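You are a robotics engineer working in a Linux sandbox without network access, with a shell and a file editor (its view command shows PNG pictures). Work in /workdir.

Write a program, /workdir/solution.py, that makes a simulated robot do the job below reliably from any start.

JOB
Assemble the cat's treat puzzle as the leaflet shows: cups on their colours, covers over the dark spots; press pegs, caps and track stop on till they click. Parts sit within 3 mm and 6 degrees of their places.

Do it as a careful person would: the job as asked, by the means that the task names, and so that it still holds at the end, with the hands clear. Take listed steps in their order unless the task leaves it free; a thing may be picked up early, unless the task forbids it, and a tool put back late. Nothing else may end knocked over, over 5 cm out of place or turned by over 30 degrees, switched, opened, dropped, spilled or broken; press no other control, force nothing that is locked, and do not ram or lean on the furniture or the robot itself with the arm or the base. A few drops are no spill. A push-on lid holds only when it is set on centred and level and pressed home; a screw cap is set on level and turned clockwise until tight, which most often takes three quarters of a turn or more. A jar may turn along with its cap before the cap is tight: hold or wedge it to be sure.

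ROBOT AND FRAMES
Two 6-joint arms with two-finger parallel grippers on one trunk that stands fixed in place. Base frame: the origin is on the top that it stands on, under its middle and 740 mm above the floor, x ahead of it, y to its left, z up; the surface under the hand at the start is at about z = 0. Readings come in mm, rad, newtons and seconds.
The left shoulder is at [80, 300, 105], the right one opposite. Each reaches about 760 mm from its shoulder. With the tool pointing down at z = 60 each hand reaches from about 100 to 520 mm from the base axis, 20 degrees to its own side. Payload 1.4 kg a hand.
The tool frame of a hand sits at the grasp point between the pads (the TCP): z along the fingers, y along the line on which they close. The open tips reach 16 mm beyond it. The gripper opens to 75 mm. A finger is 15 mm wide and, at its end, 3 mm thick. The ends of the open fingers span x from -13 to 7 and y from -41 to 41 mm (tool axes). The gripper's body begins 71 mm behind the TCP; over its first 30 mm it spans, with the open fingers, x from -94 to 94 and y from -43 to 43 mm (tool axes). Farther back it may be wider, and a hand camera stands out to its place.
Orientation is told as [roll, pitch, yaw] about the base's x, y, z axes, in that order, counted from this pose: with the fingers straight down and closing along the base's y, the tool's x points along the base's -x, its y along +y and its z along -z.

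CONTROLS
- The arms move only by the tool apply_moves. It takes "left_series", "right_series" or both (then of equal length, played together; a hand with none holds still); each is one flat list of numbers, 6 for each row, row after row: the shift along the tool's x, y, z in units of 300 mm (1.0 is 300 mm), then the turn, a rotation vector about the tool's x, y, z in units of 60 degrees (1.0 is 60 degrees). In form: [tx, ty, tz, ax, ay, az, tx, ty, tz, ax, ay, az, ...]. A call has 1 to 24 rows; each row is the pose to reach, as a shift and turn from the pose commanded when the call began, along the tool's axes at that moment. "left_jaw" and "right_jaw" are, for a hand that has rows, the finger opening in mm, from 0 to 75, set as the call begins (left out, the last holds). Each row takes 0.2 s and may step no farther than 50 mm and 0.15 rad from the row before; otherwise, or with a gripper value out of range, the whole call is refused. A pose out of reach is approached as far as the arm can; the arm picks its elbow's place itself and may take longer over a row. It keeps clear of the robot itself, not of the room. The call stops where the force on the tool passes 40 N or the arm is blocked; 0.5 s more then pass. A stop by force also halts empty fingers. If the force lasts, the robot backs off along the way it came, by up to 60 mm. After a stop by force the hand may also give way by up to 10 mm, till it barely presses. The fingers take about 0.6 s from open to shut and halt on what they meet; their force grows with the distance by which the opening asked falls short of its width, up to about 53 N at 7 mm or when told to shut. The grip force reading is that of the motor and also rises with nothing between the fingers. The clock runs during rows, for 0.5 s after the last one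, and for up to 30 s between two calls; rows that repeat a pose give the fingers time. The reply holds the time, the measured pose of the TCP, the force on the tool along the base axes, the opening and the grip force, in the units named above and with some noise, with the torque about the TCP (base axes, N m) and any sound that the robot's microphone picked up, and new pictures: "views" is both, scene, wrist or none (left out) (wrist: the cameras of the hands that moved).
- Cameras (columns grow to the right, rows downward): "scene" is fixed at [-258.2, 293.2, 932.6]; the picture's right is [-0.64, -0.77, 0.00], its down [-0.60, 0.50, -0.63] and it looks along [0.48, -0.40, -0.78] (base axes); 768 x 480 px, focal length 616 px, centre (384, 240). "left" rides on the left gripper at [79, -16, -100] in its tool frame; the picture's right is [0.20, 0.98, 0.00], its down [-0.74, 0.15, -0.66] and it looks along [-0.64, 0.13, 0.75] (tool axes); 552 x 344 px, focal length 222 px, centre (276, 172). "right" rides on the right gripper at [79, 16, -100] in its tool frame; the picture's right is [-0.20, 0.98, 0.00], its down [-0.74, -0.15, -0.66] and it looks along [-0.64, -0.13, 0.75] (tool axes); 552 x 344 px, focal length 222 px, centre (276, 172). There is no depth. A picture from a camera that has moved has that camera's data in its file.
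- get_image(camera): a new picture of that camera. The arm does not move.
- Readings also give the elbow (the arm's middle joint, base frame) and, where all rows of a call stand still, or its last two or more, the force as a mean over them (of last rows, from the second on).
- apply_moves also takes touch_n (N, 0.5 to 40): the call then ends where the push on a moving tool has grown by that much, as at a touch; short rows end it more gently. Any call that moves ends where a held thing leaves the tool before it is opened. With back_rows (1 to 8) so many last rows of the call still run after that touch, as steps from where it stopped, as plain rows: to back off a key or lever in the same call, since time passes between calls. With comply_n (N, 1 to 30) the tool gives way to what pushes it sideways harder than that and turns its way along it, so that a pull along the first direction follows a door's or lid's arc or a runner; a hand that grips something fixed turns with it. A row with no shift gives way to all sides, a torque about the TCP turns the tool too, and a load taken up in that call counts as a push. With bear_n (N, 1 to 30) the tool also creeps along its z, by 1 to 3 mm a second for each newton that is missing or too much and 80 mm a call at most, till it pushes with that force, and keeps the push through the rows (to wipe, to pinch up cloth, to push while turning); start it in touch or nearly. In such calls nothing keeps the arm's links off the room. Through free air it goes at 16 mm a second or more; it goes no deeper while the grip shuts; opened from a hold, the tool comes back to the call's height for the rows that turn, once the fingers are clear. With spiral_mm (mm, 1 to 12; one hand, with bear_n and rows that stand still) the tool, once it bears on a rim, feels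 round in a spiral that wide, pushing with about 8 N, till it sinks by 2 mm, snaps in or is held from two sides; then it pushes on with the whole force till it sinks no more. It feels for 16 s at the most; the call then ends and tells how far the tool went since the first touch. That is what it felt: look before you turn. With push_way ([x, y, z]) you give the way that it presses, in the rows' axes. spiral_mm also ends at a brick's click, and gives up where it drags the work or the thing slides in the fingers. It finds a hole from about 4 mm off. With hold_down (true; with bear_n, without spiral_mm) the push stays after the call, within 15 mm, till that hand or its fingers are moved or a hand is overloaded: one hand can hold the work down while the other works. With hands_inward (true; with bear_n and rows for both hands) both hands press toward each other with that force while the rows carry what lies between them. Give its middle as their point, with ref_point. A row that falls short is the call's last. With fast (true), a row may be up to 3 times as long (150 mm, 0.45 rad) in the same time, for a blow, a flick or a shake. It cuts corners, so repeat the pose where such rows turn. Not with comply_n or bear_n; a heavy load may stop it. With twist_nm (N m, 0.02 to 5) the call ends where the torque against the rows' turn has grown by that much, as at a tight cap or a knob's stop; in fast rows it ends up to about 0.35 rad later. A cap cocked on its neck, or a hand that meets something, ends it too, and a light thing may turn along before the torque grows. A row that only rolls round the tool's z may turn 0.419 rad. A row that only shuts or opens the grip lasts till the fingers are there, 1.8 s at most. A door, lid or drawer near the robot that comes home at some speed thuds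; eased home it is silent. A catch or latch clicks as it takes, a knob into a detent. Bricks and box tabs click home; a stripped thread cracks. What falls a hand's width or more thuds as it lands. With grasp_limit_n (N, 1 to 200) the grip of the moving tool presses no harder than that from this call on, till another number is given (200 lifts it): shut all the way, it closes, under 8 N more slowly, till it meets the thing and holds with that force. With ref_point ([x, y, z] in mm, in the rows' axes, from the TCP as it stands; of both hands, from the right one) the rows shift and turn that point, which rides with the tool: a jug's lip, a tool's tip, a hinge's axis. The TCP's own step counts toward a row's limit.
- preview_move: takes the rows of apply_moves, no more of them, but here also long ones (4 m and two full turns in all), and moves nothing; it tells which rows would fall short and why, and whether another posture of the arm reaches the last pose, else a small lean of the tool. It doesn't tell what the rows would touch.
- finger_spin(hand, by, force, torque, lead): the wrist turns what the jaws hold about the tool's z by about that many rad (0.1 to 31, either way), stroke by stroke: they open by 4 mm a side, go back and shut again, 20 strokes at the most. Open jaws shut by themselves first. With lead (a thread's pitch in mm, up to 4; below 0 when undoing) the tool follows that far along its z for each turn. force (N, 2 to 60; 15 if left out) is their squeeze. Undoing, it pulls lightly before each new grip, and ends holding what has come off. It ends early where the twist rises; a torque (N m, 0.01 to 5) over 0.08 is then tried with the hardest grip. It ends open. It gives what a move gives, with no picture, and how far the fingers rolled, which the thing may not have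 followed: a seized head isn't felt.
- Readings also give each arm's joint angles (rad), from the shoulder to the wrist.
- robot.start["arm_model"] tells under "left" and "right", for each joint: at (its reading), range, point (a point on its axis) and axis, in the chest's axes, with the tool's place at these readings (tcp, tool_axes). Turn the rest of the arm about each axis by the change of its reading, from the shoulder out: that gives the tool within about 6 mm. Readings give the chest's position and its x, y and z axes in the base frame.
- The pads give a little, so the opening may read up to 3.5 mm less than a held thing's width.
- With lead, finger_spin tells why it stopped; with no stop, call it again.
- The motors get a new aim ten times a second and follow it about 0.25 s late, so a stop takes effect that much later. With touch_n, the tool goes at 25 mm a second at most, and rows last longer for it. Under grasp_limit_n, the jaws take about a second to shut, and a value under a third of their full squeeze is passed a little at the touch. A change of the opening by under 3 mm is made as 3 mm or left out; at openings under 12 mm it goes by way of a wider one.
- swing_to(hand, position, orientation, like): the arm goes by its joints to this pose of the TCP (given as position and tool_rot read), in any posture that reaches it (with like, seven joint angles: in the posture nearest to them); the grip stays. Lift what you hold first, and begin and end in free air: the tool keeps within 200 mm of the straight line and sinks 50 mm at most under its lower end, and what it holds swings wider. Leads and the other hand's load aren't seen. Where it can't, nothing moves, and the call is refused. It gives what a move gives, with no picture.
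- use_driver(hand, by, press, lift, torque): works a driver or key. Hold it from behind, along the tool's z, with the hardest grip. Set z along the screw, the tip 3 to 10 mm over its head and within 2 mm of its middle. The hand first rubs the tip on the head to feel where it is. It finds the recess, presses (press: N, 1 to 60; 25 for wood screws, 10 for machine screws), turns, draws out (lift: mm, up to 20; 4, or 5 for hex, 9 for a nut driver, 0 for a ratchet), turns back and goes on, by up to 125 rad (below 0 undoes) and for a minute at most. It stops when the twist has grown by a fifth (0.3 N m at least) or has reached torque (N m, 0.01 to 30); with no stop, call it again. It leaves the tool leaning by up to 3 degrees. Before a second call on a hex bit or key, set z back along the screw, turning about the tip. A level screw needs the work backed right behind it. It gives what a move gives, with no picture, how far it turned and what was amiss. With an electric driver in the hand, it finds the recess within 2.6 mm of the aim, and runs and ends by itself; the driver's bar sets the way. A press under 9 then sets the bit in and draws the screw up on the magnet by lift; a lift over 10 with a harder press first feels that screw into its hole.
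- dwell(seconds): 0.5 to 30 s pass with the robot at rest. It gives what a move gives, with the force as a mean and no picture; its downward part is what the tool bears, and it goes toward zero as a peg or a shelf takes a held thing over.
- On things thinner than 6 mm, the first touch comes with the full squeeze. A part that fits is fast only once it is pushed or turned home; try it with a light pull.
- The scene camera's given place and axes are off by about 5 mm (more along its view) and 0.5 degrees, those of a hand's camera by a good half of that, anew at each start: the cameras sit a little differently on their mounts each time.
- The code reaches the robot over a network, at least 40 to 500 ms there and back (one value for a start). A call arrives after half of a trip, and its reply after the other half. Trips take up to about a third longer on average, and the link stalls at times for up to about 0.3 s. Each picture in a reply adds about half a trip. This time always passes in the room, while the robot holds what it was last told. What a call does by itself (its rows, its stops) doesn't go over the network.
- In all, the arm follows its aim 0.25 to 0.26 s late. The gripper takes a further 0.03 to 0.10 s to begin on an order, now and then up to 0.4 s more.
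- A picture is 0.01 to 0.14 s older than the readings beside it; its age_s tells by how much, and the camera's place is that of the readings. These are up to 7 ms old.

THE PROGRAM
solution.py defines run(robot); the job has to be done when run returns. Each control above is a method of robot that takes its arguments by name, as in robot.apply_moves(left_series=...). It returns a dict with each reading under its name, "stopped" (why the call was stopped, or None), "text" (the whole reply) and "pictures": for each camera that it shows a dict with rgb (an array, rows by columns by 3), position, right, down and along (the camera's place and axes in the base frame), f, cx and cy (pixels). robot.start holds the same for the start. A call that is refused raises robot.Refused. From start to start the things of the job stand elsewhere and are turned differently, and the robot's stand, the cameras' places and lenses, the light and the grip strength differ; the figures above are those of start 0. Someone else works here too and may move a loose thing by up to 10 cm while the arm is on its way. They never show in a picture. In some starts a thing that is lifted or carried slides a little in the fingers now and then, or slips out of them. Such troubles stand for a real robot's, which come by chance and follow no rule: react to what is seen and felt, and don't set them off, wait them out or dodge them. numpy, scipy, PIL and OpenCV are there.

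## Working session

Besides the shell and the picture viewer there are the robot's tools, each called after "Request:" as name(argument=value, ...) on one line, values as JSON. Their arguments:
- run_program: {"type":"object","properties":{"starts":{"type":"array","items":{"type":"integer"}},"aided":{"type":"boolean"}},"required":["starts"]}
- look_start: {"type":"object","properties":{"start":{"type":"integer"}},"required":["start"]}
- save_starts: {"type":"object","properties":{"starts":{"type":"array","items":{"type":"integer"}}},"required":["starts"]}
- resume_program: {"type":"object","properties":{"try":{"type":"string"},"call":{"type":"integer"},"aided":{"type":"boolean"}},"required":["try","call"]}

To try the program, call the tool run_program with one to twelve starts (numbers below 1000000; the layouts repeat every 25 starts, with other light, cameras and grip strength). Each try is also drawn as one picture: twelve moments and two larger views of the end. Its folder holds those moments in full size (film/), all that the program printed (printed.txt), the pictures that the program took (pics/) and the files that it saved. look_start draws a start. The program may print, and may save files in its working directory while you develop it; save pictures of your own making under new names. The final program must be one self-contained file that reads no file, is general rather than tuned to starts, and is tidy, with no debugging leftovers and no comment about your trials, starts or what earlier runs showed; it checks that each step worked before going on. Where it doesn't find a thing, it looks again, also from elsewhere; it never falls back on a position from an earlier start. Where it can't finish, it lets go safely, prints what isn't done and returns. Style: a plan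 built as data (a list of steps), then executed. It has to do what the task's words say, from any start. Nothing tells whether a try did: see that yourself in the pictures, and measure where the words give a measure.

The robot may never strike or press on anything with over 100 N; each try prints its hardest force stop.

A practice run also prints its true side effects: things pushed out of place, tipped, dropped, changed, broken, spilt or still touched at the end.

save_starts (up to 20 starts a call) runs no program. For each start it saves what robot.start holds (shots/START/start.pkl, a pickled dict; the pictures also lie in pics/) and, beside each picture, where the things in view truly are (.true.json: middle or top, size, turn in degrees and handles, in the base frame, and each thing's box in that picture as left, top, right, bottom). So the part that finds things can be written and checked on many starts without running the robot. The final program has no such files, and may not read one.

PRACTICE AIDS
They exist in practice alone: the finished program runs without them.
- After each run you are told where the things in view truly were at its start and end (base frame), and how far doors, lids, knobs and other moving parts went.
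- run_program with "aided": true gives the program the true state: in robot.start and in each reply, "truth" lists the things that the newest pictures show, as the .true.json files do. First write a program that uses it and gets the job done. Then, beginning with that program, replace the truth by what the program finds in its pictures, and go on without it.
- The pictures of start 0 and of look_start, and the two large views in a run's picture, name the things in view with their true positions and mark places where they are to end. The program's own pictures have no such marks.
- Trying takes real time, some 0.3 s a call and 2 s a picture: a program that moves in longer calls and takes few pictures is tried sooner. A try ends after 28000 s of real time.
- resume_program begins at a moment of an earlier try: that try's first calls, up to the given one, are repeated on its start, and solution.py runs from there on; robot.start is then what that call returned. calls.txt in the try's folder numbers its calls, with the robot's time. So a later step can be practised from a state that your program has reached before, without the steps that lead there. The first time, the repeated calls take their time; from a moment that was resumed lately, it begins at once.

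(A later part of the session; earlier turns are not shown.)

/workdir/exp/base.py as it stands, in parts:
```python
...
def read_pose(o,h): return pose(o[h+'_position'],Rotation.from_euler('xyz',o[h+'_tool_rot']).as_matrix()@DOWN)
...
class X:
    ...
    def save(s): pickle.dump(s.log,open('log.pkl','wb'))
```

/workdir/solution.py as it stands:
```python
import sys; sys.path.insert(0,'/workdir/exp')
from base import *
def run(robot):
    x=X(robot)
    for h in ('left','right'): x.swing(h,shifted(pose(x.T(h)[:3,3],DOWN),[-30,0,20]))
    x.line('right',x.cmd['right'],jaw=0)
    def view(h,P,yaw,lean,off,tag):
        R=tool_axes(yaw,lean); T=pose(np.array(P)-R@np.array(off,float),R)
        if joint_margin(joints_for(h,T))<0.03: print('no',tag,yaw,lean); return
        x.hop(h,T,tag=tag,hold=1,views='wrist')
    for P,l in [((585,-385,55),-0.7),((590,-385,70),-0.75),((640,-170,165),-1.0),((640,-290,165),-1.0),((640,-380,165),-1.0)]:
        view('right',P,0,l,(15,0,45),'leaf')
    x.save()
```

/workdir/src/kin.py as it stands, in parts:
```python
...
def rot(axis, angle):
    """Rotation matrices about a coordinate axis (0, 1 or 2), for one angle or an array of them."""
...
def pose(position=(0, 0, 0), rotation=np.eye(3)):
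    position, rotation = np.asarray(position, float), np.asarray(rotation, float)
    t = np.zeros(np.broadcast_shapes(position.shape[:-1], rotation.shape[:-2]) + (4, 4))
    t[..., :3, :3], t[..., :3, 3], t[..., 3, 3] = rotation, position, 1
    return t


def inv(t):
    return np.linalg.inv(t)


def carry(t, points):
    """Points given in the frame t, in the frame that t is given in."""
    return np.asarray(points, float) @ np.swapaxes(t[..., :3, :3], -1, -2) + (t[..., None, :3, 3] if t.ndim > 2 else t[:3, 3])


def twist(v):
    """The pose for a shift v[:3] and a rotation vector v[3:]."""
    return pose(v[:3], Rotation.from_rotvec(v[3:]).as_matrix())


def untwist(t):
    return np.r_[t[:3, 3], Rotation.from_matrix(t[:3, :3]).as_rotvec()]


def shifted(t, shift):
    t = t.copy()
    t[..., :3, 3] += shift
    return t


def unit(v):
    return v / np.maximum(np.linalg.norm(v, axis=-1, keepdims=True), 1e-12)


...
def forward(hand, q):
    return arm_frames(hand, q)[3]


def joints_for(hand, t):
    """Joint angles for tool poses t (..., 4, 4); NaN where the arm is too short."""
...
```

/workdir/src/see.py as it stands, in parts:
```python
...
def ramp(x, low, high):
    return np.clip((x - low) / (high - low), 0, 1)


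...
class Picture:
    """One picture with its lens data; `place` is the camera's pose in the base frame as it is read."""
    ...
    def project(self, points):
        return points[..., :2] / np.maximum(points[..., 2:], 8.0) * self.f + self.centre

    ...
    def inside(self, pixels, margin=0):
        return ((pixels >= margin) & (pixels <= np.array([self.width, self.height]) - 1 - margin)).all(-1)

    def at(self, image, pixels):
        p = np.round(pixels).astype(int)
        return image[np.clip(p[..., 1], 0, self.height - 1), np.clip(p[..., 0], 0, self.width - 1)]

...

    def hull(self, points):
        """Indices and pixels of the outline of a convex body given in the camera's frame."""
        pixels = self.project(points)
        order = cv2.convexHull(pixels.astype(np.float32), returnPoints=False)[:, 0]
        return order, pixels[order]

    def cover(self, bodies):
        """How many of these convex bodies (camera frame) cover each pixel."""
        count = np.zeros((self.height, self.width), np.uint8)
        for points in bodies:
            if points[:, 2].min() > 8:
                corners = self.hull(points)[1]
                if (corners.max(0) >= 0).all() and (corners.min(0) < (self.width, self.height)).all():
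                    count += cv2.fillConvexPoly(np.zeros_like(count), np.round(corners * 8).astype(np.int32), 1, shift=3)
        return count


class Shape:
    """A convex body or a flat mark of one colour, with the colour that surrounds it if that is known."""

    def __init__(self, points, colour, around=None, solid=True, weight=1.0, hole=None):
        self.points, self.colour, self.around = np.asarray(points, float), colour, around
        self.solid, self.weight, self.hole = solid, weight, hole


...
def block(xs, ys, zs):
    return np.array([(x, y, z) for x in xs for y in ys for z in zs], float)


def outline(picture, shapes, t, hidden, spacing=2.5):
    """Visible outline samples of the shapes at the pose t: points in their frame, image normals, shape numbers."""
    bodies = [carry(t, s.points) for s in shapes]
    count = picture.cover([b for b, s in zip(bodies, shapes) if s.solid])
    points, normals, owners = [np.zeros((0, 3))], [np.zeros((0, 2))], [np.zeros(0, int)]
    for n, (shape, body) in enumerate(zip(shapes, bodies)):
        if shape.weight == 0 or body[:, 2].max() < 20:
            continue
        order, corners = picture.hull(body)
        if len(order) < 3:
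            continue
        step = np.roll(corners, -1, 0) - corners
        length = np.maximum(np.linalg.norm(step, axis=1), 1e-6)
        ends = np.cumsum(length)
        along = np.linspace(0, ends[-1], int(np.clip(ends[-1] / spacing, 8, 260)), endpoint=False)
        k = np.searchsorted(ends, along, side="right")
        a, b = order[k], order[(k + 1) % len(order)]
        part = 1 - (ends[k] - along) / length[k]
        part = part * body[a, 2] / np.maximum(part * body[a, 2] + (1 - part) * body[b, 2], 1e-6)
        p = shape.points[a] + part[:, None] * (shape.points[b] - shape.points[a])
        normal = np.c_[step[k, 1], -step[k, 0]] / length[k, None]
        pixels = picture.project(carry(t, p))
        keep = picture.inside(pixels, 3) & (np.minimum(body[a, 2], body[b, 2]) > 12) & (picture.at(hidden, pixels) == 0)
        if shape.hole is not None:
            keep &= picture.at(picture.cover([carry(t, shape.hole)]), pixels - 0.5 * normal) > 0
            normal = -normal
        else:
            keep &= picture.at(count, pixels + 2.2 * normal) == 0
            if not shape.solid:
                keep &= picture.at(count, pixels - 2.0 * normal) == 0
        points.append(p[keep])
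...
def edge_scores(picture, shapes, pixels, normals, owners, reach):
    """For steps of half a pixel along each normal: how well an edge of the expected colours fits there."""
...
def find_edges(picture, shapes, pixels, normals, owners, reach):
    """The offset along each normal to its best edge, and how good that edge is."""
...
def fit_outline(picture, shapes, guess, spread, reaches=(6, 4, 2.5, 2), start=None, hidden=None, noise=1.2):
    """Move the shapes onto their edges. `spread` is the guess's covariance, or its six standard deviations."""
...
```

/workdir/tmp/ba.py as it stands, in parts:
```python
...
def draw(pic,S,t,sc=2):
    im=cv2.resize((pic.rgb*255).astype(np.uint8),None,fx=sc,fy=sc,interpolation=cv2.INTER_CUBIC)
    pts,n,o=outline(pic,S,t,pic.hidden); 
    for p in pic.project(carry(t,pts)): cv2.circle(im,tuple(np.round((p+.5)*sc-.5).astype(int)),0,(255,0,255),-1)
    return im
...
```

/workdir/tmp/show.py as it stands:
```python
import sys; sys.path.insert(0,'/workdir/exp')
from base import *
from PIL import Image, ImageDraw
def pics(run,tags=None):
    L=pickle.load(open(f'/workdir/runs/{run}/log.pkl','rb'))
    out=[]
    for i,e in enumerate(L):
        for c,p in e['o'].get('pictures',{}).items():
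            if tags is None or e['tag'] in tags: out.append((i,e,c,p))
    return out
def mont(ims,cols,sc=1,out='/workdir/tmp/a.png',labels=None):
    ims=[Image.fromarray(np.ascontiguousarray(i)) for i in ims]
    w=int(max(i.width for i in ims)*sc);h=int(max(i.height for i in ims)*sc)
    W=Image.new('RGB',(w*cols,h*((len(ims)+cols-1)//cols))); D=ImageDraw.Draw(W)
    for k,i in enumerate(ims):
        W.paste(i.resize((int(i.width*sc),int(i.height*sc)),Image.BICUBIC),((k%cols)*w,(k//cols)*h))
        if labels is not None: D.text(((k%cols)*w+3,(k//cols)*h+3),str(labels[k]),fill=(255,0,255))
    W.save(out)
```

Request:
run_program(starts=[10])

```text
start 10: the program ran to its end; ended at 21 s after 18 calls; force stops 0; side effects: none; picture: runs/009_start10/film.png
truly, at the start (base frame, mm): puzzle board middle [325.0, -200.0, 23.0], turned -90.0 degrees; red treat cup middle [256.0, 116.0, 22.0], turned 91.0 degrees; yellow treat cup middle [435.0, 49.0, 22.0], turned 65.0 degrees; green treat cup middle [64.0, 132.0, 22.0], turned 136.0 degrees; blue treat cup middle [168.0, -72.0, 22.0], turned 15.0 degrees; teal slider middle [469.0, -284.0, 16.0], turned -107.0 degrees; teal slider middle [110.0, -620.0, 16.0], turned -36.0 degrees; swivel cover middle [326.0, 309.0, 13.0], turned -81.0 degrees; swivel cover middle [537.0, 188.0, 13.0], turned -11.0 degrees; track stop middle [318.0, -475.0, 10.0], turned 115.0 degrees; pivot cap middle [500.0, 99.0, 9.0], turned -123.0 degrees; pivot cap middle [351.0, 127.0, 9.0], turned 163.0 degrees; orange peg middle [409.0, -486.0, 8.0], turned -52.0 degrees; orange peg middle [288.0, -616.0, 8.0], turned -133.0 degrees; orange peg middle [149.0, -517.0, 8.0], turned -134.0 degrees; orange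 peg middle [203.0, -422.0, 8.0], turned -120.0 degrees
truly, at the end (base frame, mm): puzzle board middle [325.0, -200.0, 23.0], turned -90.0 degrees; red treat cup middle [256.0, 116.0, 22.0], turned 91.0 degrees; yellow treat cup middle [435.0, 49.0, 22.0], turned 65.0 degrees; green treat cup middle [64.0, 132.0, 22.0], turned 136.0 degrees; blue treat cup middle [168.0, -72.0, 22.0], turned 15.0 degrees; teal slider middle [469.0, -284.0, 16.0], turned -107.0 degrees; teal slider middle [110.0, -620.0, 16.0], turned -36.0 degrees; swivel cover middle [326.0, 309.0, 13.0], turned -81.0 degrees; swivel cover middle [537.0, 188.0, 13.0], turned -11.0 degrees; track stop middle [318.0, -475.0, 10.0], turned 115.0 degrees; pivot cap middle [500.0, 99.0, 9.0], turned -123.0 degrees; pivot cap middle [351.0, 127.0, 9.0], turned 163.0 degrees; orange peg middle [409.0, -486.0, 8.0], turned -52.0 degrees; orange peg middle [288.0, -616.0, 8.0], turned -133.0 degrees; orange peg middle [149.0, -517.0, 8.0], turned -134.0 degrees; orange peg middle [203.0, -422.0, 8.0], turned -120.0 degrees
```

```bash
cd /workdir/tmp && python3 -c "
from show import *
import os
r=sorted(os.listdir('../runs'))[-1]
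P=pics(r,['leaf'])
g=lambda a:((a/255.)**0.7*255).astype(np.uint8)
mont([g(P[0][3]['rgb'][::-1,::-1][150:,126:426])],1,4)
mont([g(p['rgb'][::-1,::-1][130:,106:446]) for i,e,c,p in P[2:]],3,1.5,out='/workdir/tmp/b.png')
"
```

```text
(no output)
```

View /workdir/tmp/a.png

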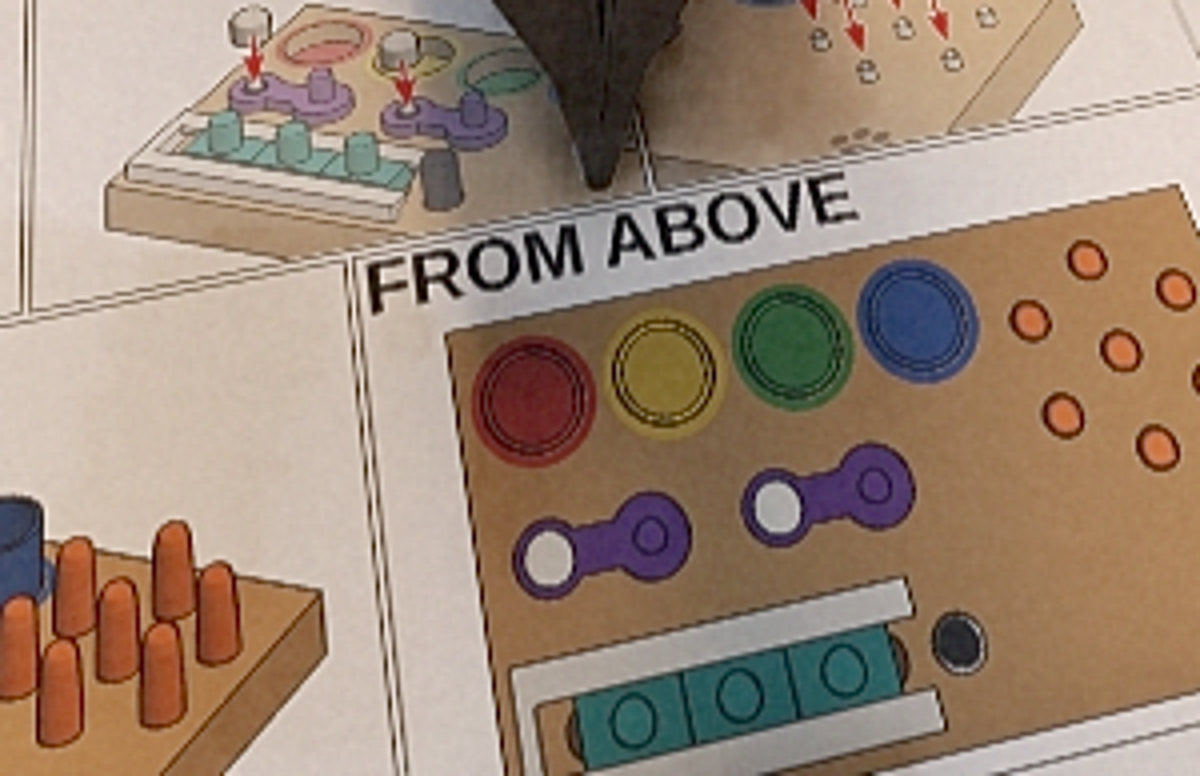

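View /workdir/tmp/b.png

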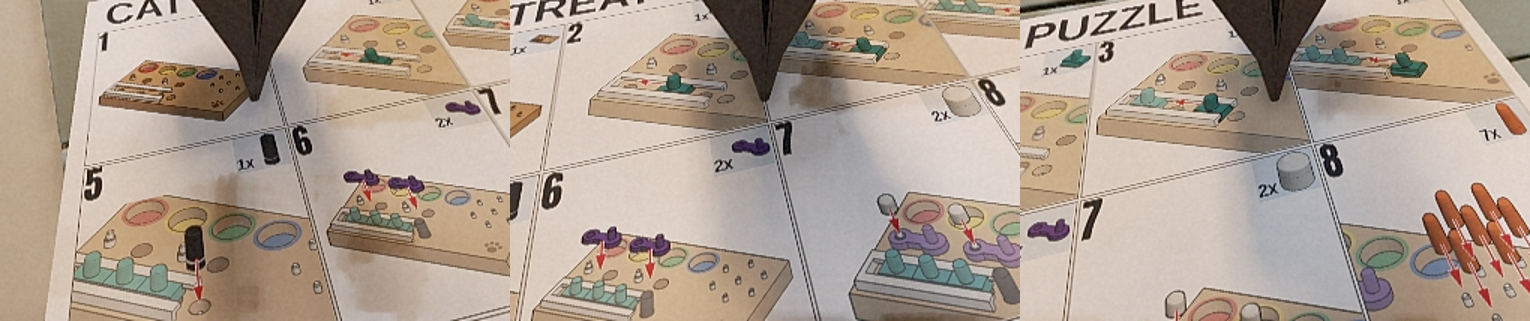

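```bash
cd /workdir/tmp && python3 -c "
import cv2,numpy as np
np.set_printoptions(precision=1,suppress=True)
a=[(445,332),(1176,185),(534,400),(664,373),(793,347),(919,322),(548,558),(777,508),(650,536),(875,486),(959,642),(1120,351),(1086,259),(1157,447),(1030,321),(1063,414),(905,577)]
b=[(-180,100),(180,100),(-146,64),(-86,64),(-26,64),(34,64),(-150,0),(-50,0),(-106,0),(-6,0),(10.5,-64),(122,32),(122,74),(122,-10),(85.6,53),(85.6,11),(-4,-35.8)]
H,_=cv2.findHomography(np.float32(a),np.float32(b)); f=lambda p:cv2.perspectiveTransform(np.float32([p]),H)[0]
print(np.abs(f(a)-b).max(0)); print(f([(633,720),(740,695),(844,670),(581,732),(686,707),(793,683),(897,658)]))
"
```

```text
[0.6 1.5]
[[-126.7  -63. ]
 [ -82.7  -63.4]
 [ -38.9  -63.6]
 [-147.7  -62.8]
 [-105.   -63. ]
 [ -60.6  -63.8]
 [ -16.3  -64. ]]
```

```bash
cd /workdir
cd tmp && cat > stiff.py <<'EOF'
from show import *
for run,h in [('007_start25','right'),('007_start11','left')]:
    L=[e for e in pickle.load(open(f'../runs/{run}/log.pkl','rb')) if e['tag'] in('step','cal')]
    tau=[];lag=[]
    for e in L:
        T=read_pose(e['last'],h); q=joints_for(h,T); J=np.array([untwist(inv(T)@forward(h,q+1e-4*d))/1e-4 for d in np.eye(6)]).T
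        J=np.vstack([T[:3,:3]@J[:3]/1000,T[:3,:3]@J[3:]]); tau.append(J.T@np.r_[e['last'][h+'_ft_force'],e['last'][h+'_torque']]); lag.append(joints_for(h,e['cmd'][h])-q)
    tau=np.array(tau);lag=np.array(lag)
    for j in range(6):
        s=np.polyfit(lag[:,j],tau[:,j],1); print(h,j+1,'k',s.round(2),'resid',(tau[:,j]-np.polyval(s,lag[:,j])).std().round(3),'tau sd',tau[:,j].std().round(2))
EOF
python3 stiff.py
cat > leaf.py <<'EOF'
from show import *
from see import *
from scipy.optimize import least_squares
# hand-picked corners TL,TR,BR,BL of the sheet in scene pictures
C={1:[(1242-768,122),(1357-768,203),(1296-768,291),None],3:[(1219-768,537-480),(1403-768,629-480),(1335-768,730-480),None],
 10:[(1288/2*0+519,578-480),(621,691-480),(538,776-480),None],15:[(1257-768,519-480),(1436-768,624-480),(1349-768,724-480),None],
 8:[(236,92),(374,6),None,(293,203)],9:[(935-768,136),(1076-768,8),(1111-768,130),None],0:[(202,55),None,(425,120),(265,199)],16:[(159,84),(290,8),(348,120),None],19:[(1297-768,492-480),(1451-768,657-480),None,(1219-768,600-480)]}
P={s:Picture(pickle.load(open(f'../shots/{s}/start.pkl','rb'))['pictures']['scene']) for s in C}
def corners(z,k):
    w,l,a=z[:3]; x,y,yaw=z[3+3*k:6+3*k]
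    return carry(pose((x,y,0),rot(2,yaw)),[(l*np.cos(a),w/2,l*np.sin(a)),(l*np.cos(a),-w/2,l*np.sin(a)),(0,-w/2,0),(0,w/2,0)])
def res(z):
    r=[]
    for k,s in enumerate(C):
        px=P[s].project(carry(inv(P[s].place),corners(z,k)))
        r+=[px[i]-c for i,c in enumerate(C[s]) if c]
    return np.ravel(r)
f=least_squares(res,np.r_[400,300,1.0,np.tile([560,0,0],len(C))],loss='soft_l1'); print(f.x[:2],np.degrees(f.x[2]),np.abs(f.fun).max()); print(dict(zip(C,(f.x[3:].reshape(-1,3)*[1,1,57.3]).round(0).tolist())))
w,l,a=f.x[:3]; ims=[]
for k,s in enumerate(C):
    px=P[s].project(carry(inv(P[s].place),corners(f.x,k)))
    H=cv2.getPerspectiveTransform(np.float32(px),np.float32([(0,0),(w,0),(w,l),(0,l)])); ims.append(cv2.warpPerspective(P[s].rgb,H,(int(w),int(l))))
med=np.median([i/np.percentile(i,85,axis=(0,1)) for i in ims],0); np.save('leaf.npy',med); mont([(np.clip(med,0,1)*255).astype(np.uint8)],1,1)
EOF
python3 leaf.py
```

```text
right 1 k [-11.97   0.08] resid 0.169 tau sd 0.18
right 2 k [15.37  0.05] resid 0.207 tau sd 0.25
right 3 k [-57.49  -0.13] resid 0.372 tau sd 0.65
right 4 k [19.13  0.04] resid 0.4 tau sd 0.41
right 5 k [ 4.65 -0.  ] resid 0.11 tau sd 0.11
right 6 k [-3.64 -0.05] resid 0.069 tau sd 0.07
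left 1 k [-7.04  0.  ] resid 0.189 tau sd 0.19
left 2 k [10.26  0.04] resid 0.206 tau sd 0.22
left 3 k [-51.98  -0.02] resid 0.327 tau sd 0.57
left 4 k [28.43  0.09] resid 0.334 tau sd 0.39
left 5 k [-1.66 -0.  ] resid 0.112 tau sd 0.11
left 6 k [-4.21 -0.01] resid 0.069 tau sd 0.07
[441.19 315.49] 12.53170754870907 110.40970714956299
{1: [562.0, -17.0, 6.0], 3: [542.0, 25.0, 24.0], 10: [563.0, -31.0, -13.0], 15: [546.0, 25.0, 15.0], 8: [555.0, 28.0, 13.0], 9: [559.0, -15.0, -43.0], 0: [547.0, -40.0, -50.0], 16: [559.0, -33.0, -52.0], 19: [557.0, -23.0, -23.0]}
```

View /workdir/tmp/a.png

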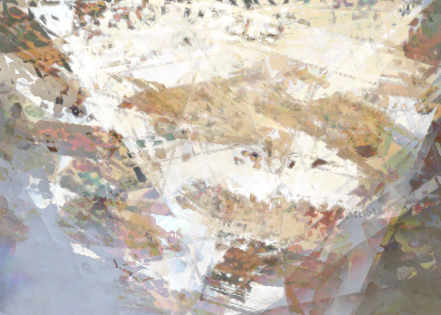

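```bash
cd /workdir/tmp && sed -i "s/np.tile(\[560,0,0\],len(C))\],loss='soft_l1')/np.ravel([[560,y,0] for y in (0,200,-200,200,300,-100,-200,-150,0)])],x_scale='jac')/" leaf.py && python3 leaf.py
```

```text
[419.31 303.06] 62.57725929073461 11.353987262922601
{1: [545.0, -111.0, 1.0], 3: [557.0, 117.0, 5.0], 10: [549.0, -271.0, -6.0], 15: [555.0, 115.0, -1.0], 8: [545.0, 267.0, 3.0], 9: [525.0, -125.0, -10.0], 0: [547.0, -274.0, -3.0], 16: [544.0, -280.0, -1.0], 19: [539.0, -119.0, -12.0]}
```

View /workdir/tmp/a.png

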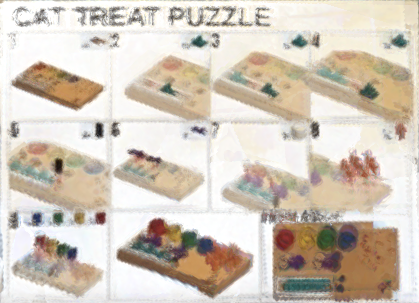

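```bash
cd /workdir
cd tmp && cat > fba.py <<'EOF'
from ba import *
from pba import crop
ZS=[16,13,2,-10,-30,-55,-63]
P=dict(n0=4,n1=5,n2=5.8,n3=6.2,n4=6.5,n5=6.5,n6=6.5,f0=-2,f1=-4.5,f2=-12,f3=-22,f4=-44,f5=-78,f6=-90,o0=2,o1=2.8,o2=5,o3=8,o4=16,o5=26,o6=27,i3=0.3,i4=2,i5=4,i6=5,j2=0,j3=0,j4=0,j5=0,j6=0)
def fing(p,op):
    S=[]
    for s in(-1,1):
        sec=[[(p[f'n{k}'],s*(op/2+p.get(f'i{k}',0)),z),(p[f'n{k}'],s*(op/2+p[f'o{k}']),z),(p[f'f{k}'],s*(op/2+p.get(f'j{k}',0)),z),(p[f'f{k}'],s*(op/2+p[f'o{k}']*.8),z)] for k,z in enumerate(ZS)]
        for a,b in [(0,3),(2,4),(3,5),(4,7)]: S.append(Shape(np.concatenate(sec[a:b]),'black'))
    S.append(Shape(block((8,-94),(-55,55),(-62,-110)),'black',weight=0))
    return S
V=[]
src=[(pickle.load(open(f'../shots/{s}/start.pkl','rb')),h) for s in range(40) for h in('left','right')]
src=[(d,d['pictures'][h],h) for d,h in src]+[(e['last'],p,c) for i,e,c,p in pics('006_start0',['jaw'])]
noms={}
for d,sh,h in src:
    pic=Picture(sh); del pic.rgb,pic.hsv; C=inv(pic.place)@read_pose(d,h); V.append([pic,C,d[h+'_opening'],h,C])
for h in('left','right'):
    m=np.median([untwist(inv(v[1])) for v in V if v[3]==h],0); noms[h]=inv(twist(m)); print(h,m.round(4).tolist())
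for v in V: v[4]=v[1]=noms[v[3]]
keys=list(P); p0=np.array([P[k] for k in keys],float); x=p0.copy()
for it in range(8):
    p=dict(zip(keys,x)); A=[];b=[];sh=[]
    for v in V:
        pic,t,op,h,g=v; S=fing(p,op); F=fit_outline(pic,S,g,[3,3,3,.005,.005,.005],(8,5,3,2) if it<2 else (3,2),start=t); v[1]=t=F.t; sh.append(F.share)
        pts,n,o=outline(pic,S,t,pic.hidden); px=pic.project(carry(t,pts)); off,q=find_edges(pic,S,px,n,o,4 if it<4 else 2); k=q>.3; e=(px+off[:,None]*n)[k];n=n[k];o=o[k]
        def res(z):
            S=fing(dict(zip(keys,z)),op); r=np.zeros(len(e))
            for s in np.unique(o):
                m=o==s; r[m]=(e[m]*n[m]).sum(1)-(pic.project(carry(t,S[s].points))@n[m].T).max(0)
            return r
        if (len(sh)+it)%3 and len(sh)<=80: continue
        r=res(x); w=1/np.sqrt(1+(r/.7)**2); A.append(w[:,None]*np.array([(res(x+.3*d)-res(x-.3*d))/.6 for d in np.eye(len(x))]).T); b.append(w*r)
    A=np.vstack(A);b=np.concatenate(b); x=x-np.linalg.solve(A.T@A+20*np.eye(len(x))+3*np.eye(len(x)),A.T@b+3*(x-p0))
    d=np.array([untwist(inv(v[4])@v[1]) for v in V[:80]]); print(it,np.median(sh).round(2),np.min(sh).round(2),d.mean(0)[:3],d.std(0)[:3])
print({k:round(float(v),1) for k,v in zip(keys,x)})
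print(np.array([untwist(inv(v[4])@v[1])[:3] for v in V[80:]]).T)
ims=[]
for k in (0,85,90):
    pic=Picture(src[k][1]); ims.append(draw(pic,fing(dict(zip(keys,x)),V[k][2]),V[k][1])[220:620,130:900])
mont(ims,2,0.9)
EOF
python3 fba.py
```

```text
left [78.6472, -16.3545, -100.1607, -0.599, -0.4873, 1.304]
right [78.7856, 16.3589, -100.1429, -0.5146, -0.6327, 1.6899]
0 0.61 0.29 [-2.05  0.11  1.09] [2.55 1.85 2.02]
1 0.72 0.63 [-2.05  0.16  1.44] [2.69 1.99 2.58]
2 0.81 0.68 [-2.05  0.15  1.55] [2.73 1.99 2.67]
3 0.83 0.71 [-2.05  0.16  1.64] [2.75 1.99 2.74]
4 0.84 0.74 [-2.07  0.16  1.75] [2.76 1.99 2.79]
5 0.85 0.74 [-2.09  0.16  1.85] [2.77 1.99 2.81]
6 0.85 0.74 [-2.09  0.17  1.9 ] [2.77 1.99 2.83]
7 0.86 0.72 [-2.09  0.16  1.91] [2.78 1.99 2.83]
{'n0': 5.7, 'n1': 7.3, 'n2': 7.7, 'n3': 6.8, 'n4': 7.0, 'n5': 6.4, 'n6': 6.0, 'f0': -0.7, 'f1': -3.5, 'f2': -12.6, 'f3': -23.7, 'f4': -44.1, 'f5': -77.8, 'f6': -90.0, 'o0': 2.3, 'o1': 2.8, 'o2': 4.8, 'o3': 7.2, 'o4': 14.8, 'o5': 26.4, 'o6': 26.0, 'i3': -0.8, 'i4': 1.1, 'i5': 4.0, 'i6': 5.0, 'j2': -0.2, 'j3': 0.4, 'j4': 2.2, 'j5': 1.9, 'j6': 2.3}
[[-2.9  -4.14 -2.78 -4.   -2.59 -3.75 -2.78 -3.94 -1.88 -1.38 -7.16 -2.59]
 [-2.29  1.56 -2.28  1.57 -2.3   1.58 -2.35  1.55 -2.57  2.3  -1.37  1.79]
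 [ 0.3   5.58  0.03  5.27 -0.31  4.83 -0.35  4.72 -2.38  0.06  2.14 -0.69]]
```

View /workdir/tmp/a.png

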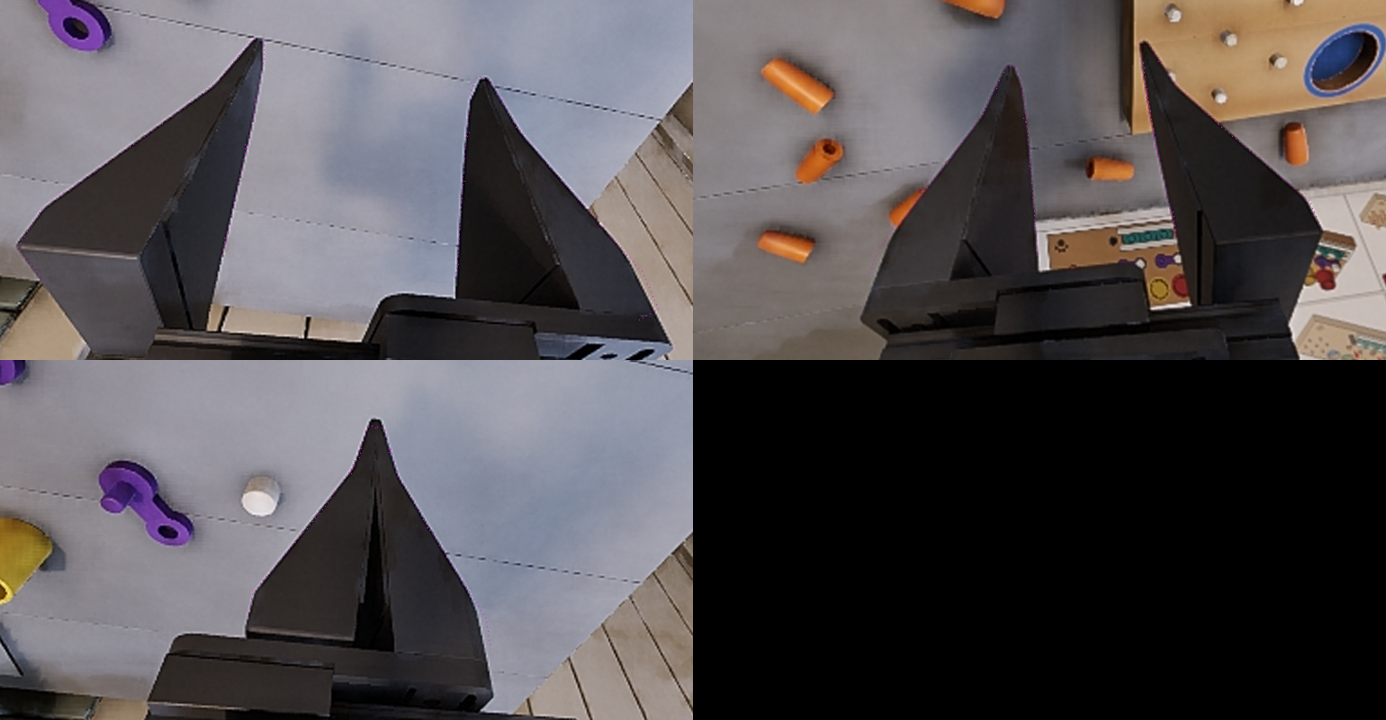

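```bash
cd /workdir
python3 - <<'EOF'
import re
s=open('/workdir/src/see.py').read()
old=s[s.index("    def cover(self, bodies):"):s.index("class Shape:")]
new='''    def cover(self, bodies):
        """How many of these convex bodies (camera frame) cover each pixel."""
        count = np.zeros((self.height, self.width), np.uint8)
        for points in bodies:
            if points[:, 2].max() > 8:
                corners = self.hull(points)[1]
                low = np.maximum(corners.min(0), 0).astype(int)
                high = np.minimum(corners.max(0) + 2, (self.width, self.height)).astype(int)
                if (high > low).all():
                    patch = np.zeros((high - low)[::-1], np.uint8)
                    cv2.fillConvexPoly(patch, np.round((corners - low) * 8).astype(np.int32), 1, shift=3)
                    count[low[1]:high[1], low[0]:high[0]] += patch
        return count


'''
s=s.replace(old,new)
s=s.replace('''    def hull(self, points):
        """Indices and pixels of the outline of a convex body given in the camera's frame."""
        pixels = self.project(points)
        order = cv2.convexHull(pixels.astype(np.float32), returnPoints=False)[:, 0]
        return order, pixels[order]
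''','''    def hull(self, points):
        """Indices and pixels of the outline of a convex body given in the camera's frame."""
        pixels = self.project(points)
        order = cv2.convexHull(pixels.astype(np.float32), returnPoints=False)[:, 0]
        return order, pixels[order]
''')
s=s.replace('''        if shape.weight == 0 or body[:, 2].max() < 20:
            continue
        order, corners = picture.hull(body)
        if len(order) < 3:
            continue
''','''        if shape.weight == 0 or body[:, 2].min() < 10:
            continue
        order, corners = picture.hull(body)
        if len(order) < 3 or (corners.max(0) < 0).any() or (corners.min(0) > (picture.width, picture.height)).any():
            continue
''').replace("keep = picture.inside(pixels, 3) & (np.minimum(body[a, 2], body[b, 2]) > 12) & (picture.at(hidden, pixels) == 0)","keep = picture.inside(pixels, 3) & (picture.at(hidden, pixels) == 0)")
s+='''

def slide_onto_edges(picture, shapes, t, reach, hidden=None, turns=(0.0,)):
    """Shift and turn the shapes across the picture, by up to `reach` pixels, to where their outline fits best."""
    points, normals, owners = outline(picture, shapes, t, picture.hidden if hidden is None else hidden, 3.5)
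    if len(points) < 6:
        return t
    seen_at = carry(t, points)
    pixels = picture.project(seen_at)
    _, slope, fits = edge_scores(picture, shapes, pixels, normals, owners, reach)
    quality = cv2.GaussianBlur((np.sqrt(ramp(slope, 0.015, 0.25)) * fits).astype(np.float32), (11, 1), 1 + reach / 10)
    line = np.linspace(-reach, reach, 2 * min(int(reach), 14) + 1)
    shifts = np.stack(np.meshgrid(line, line), -1).reshape(-1, 2)
    shifts = shifts[np.hypot(*shifts.T) <= reach]
    middle = seen_at.mean(0)
    options = []
    for turn in turns:
        turned = pose(middle) @ twist(np.r_[0, 0, 0, turn * unit(middle)]) @ pose(-middle)
        flow = picture.project(carry(turned, seen_at)) - pixels
        index = np.clip(np.round(2 * (shifts @ normals.T + (flow * normals).sum(1) + reach)).astype(int), 0, 4 * reach)
        total = quality[np.arange(len(points)), index].sum(1)
        options.append((total.max(), shifts[total.argmax()], turned))
    _, shift, turned = max(options, key=lambda o: o[0])
    return shifted(turned @ t, np.r_[shift * middle[2] / picture.f, 0])
'''
open('/workdir/src/see.py','w').write(s)
EOF
cd tmp && cat > paw.py <<'EOF'
from cal import *
D=pickle.load(open('cal.pkl','rb')); acc=[]
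for run in D:
  for d,(i,e,c,sh) in zip(D[run],pics(run,['step','cal'])):
    if d['tag']!='cal' or d['share']<.7: continue
    K=np.array([[sh['f'],0,sh['cx']-.5],[0,sh['f'],sh['cy']-.5],[0,0,1]]); q=carry(d['t'],[150,-75,0]); px=K@q/q[2]
    if not(30<px[0]<520 and 30<px[1]<150 and q[2]>0): continue
    H=K@d['t'][:3][:,[0,1,3]]@np.array([[.2,0,115],[0,.2,-100],[0,0,1]])
    acc.append(cv2.warpPerspective(sh['rgb'],H,(320,300),flags=cv2.WARP_INVERSE_MAP|cv2.INTER_CUBIC))
m=np.median(acc,0).astype(np.uint8); g=m.max(2); k=(g<(np.percentile(g,5)+np.median(g))/2).astype(np.uint8); print(len(acc))
for c in cv2.findContours(k,cv2.RETR_EXTERNAL,cv2.CHAIN_APPROX_NONE)[0]:
    if len(c)>60: (x,y),(a,b),t=cv2.fitEllipse(c); print(round(115+x*.2,1),round(-100+y*.2,1),round(a*.1+.1,1),round(b*.1+.1,1),round(t))
# leaflet pattern
L=np.load('leaf.npy'); 
for s in range(1):
    d=1-cv2.resize(L[...,2].astype(np.float32),(28,20),interpolation=cv2.INTER_AREA); print('\n'.join(''.join(str(int(np.clip(v*10+.5,0,9))) for v in r) for r in d))
EOF
python3 paw.py
```

```text
7
150.4 -56.9 3.7 4.9 179
139.9 -56.9 3.8 5.0 180
158.4 -65.0 3.8 5.0 0
132.0 -64.9 3.9 5.0 2
145.2 -74.7 8.4 9.2 88
178.1 -98.2 0.9 3.6 174
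0111122212122222121111122223
0121012222122222231111121222
1000012200012421111232111242
0000000100111111232122343222
0154200001354312455434555542
1667763113454434444444445554
0025763124444413445432346554
1000110111234411123431113454
2110014300112321111332111242
1232101111001111111111011122
2455532125410001110123244111
2445443344443200343224465211
2344443102343113334444344311
1113444100011002334344333101
2243244100420000024555433000
1022000004876310016888777640
1046610156667775115778777740
1344431135676777515777777740
1134442000136775114666777750
1111221101011341114444666620
```

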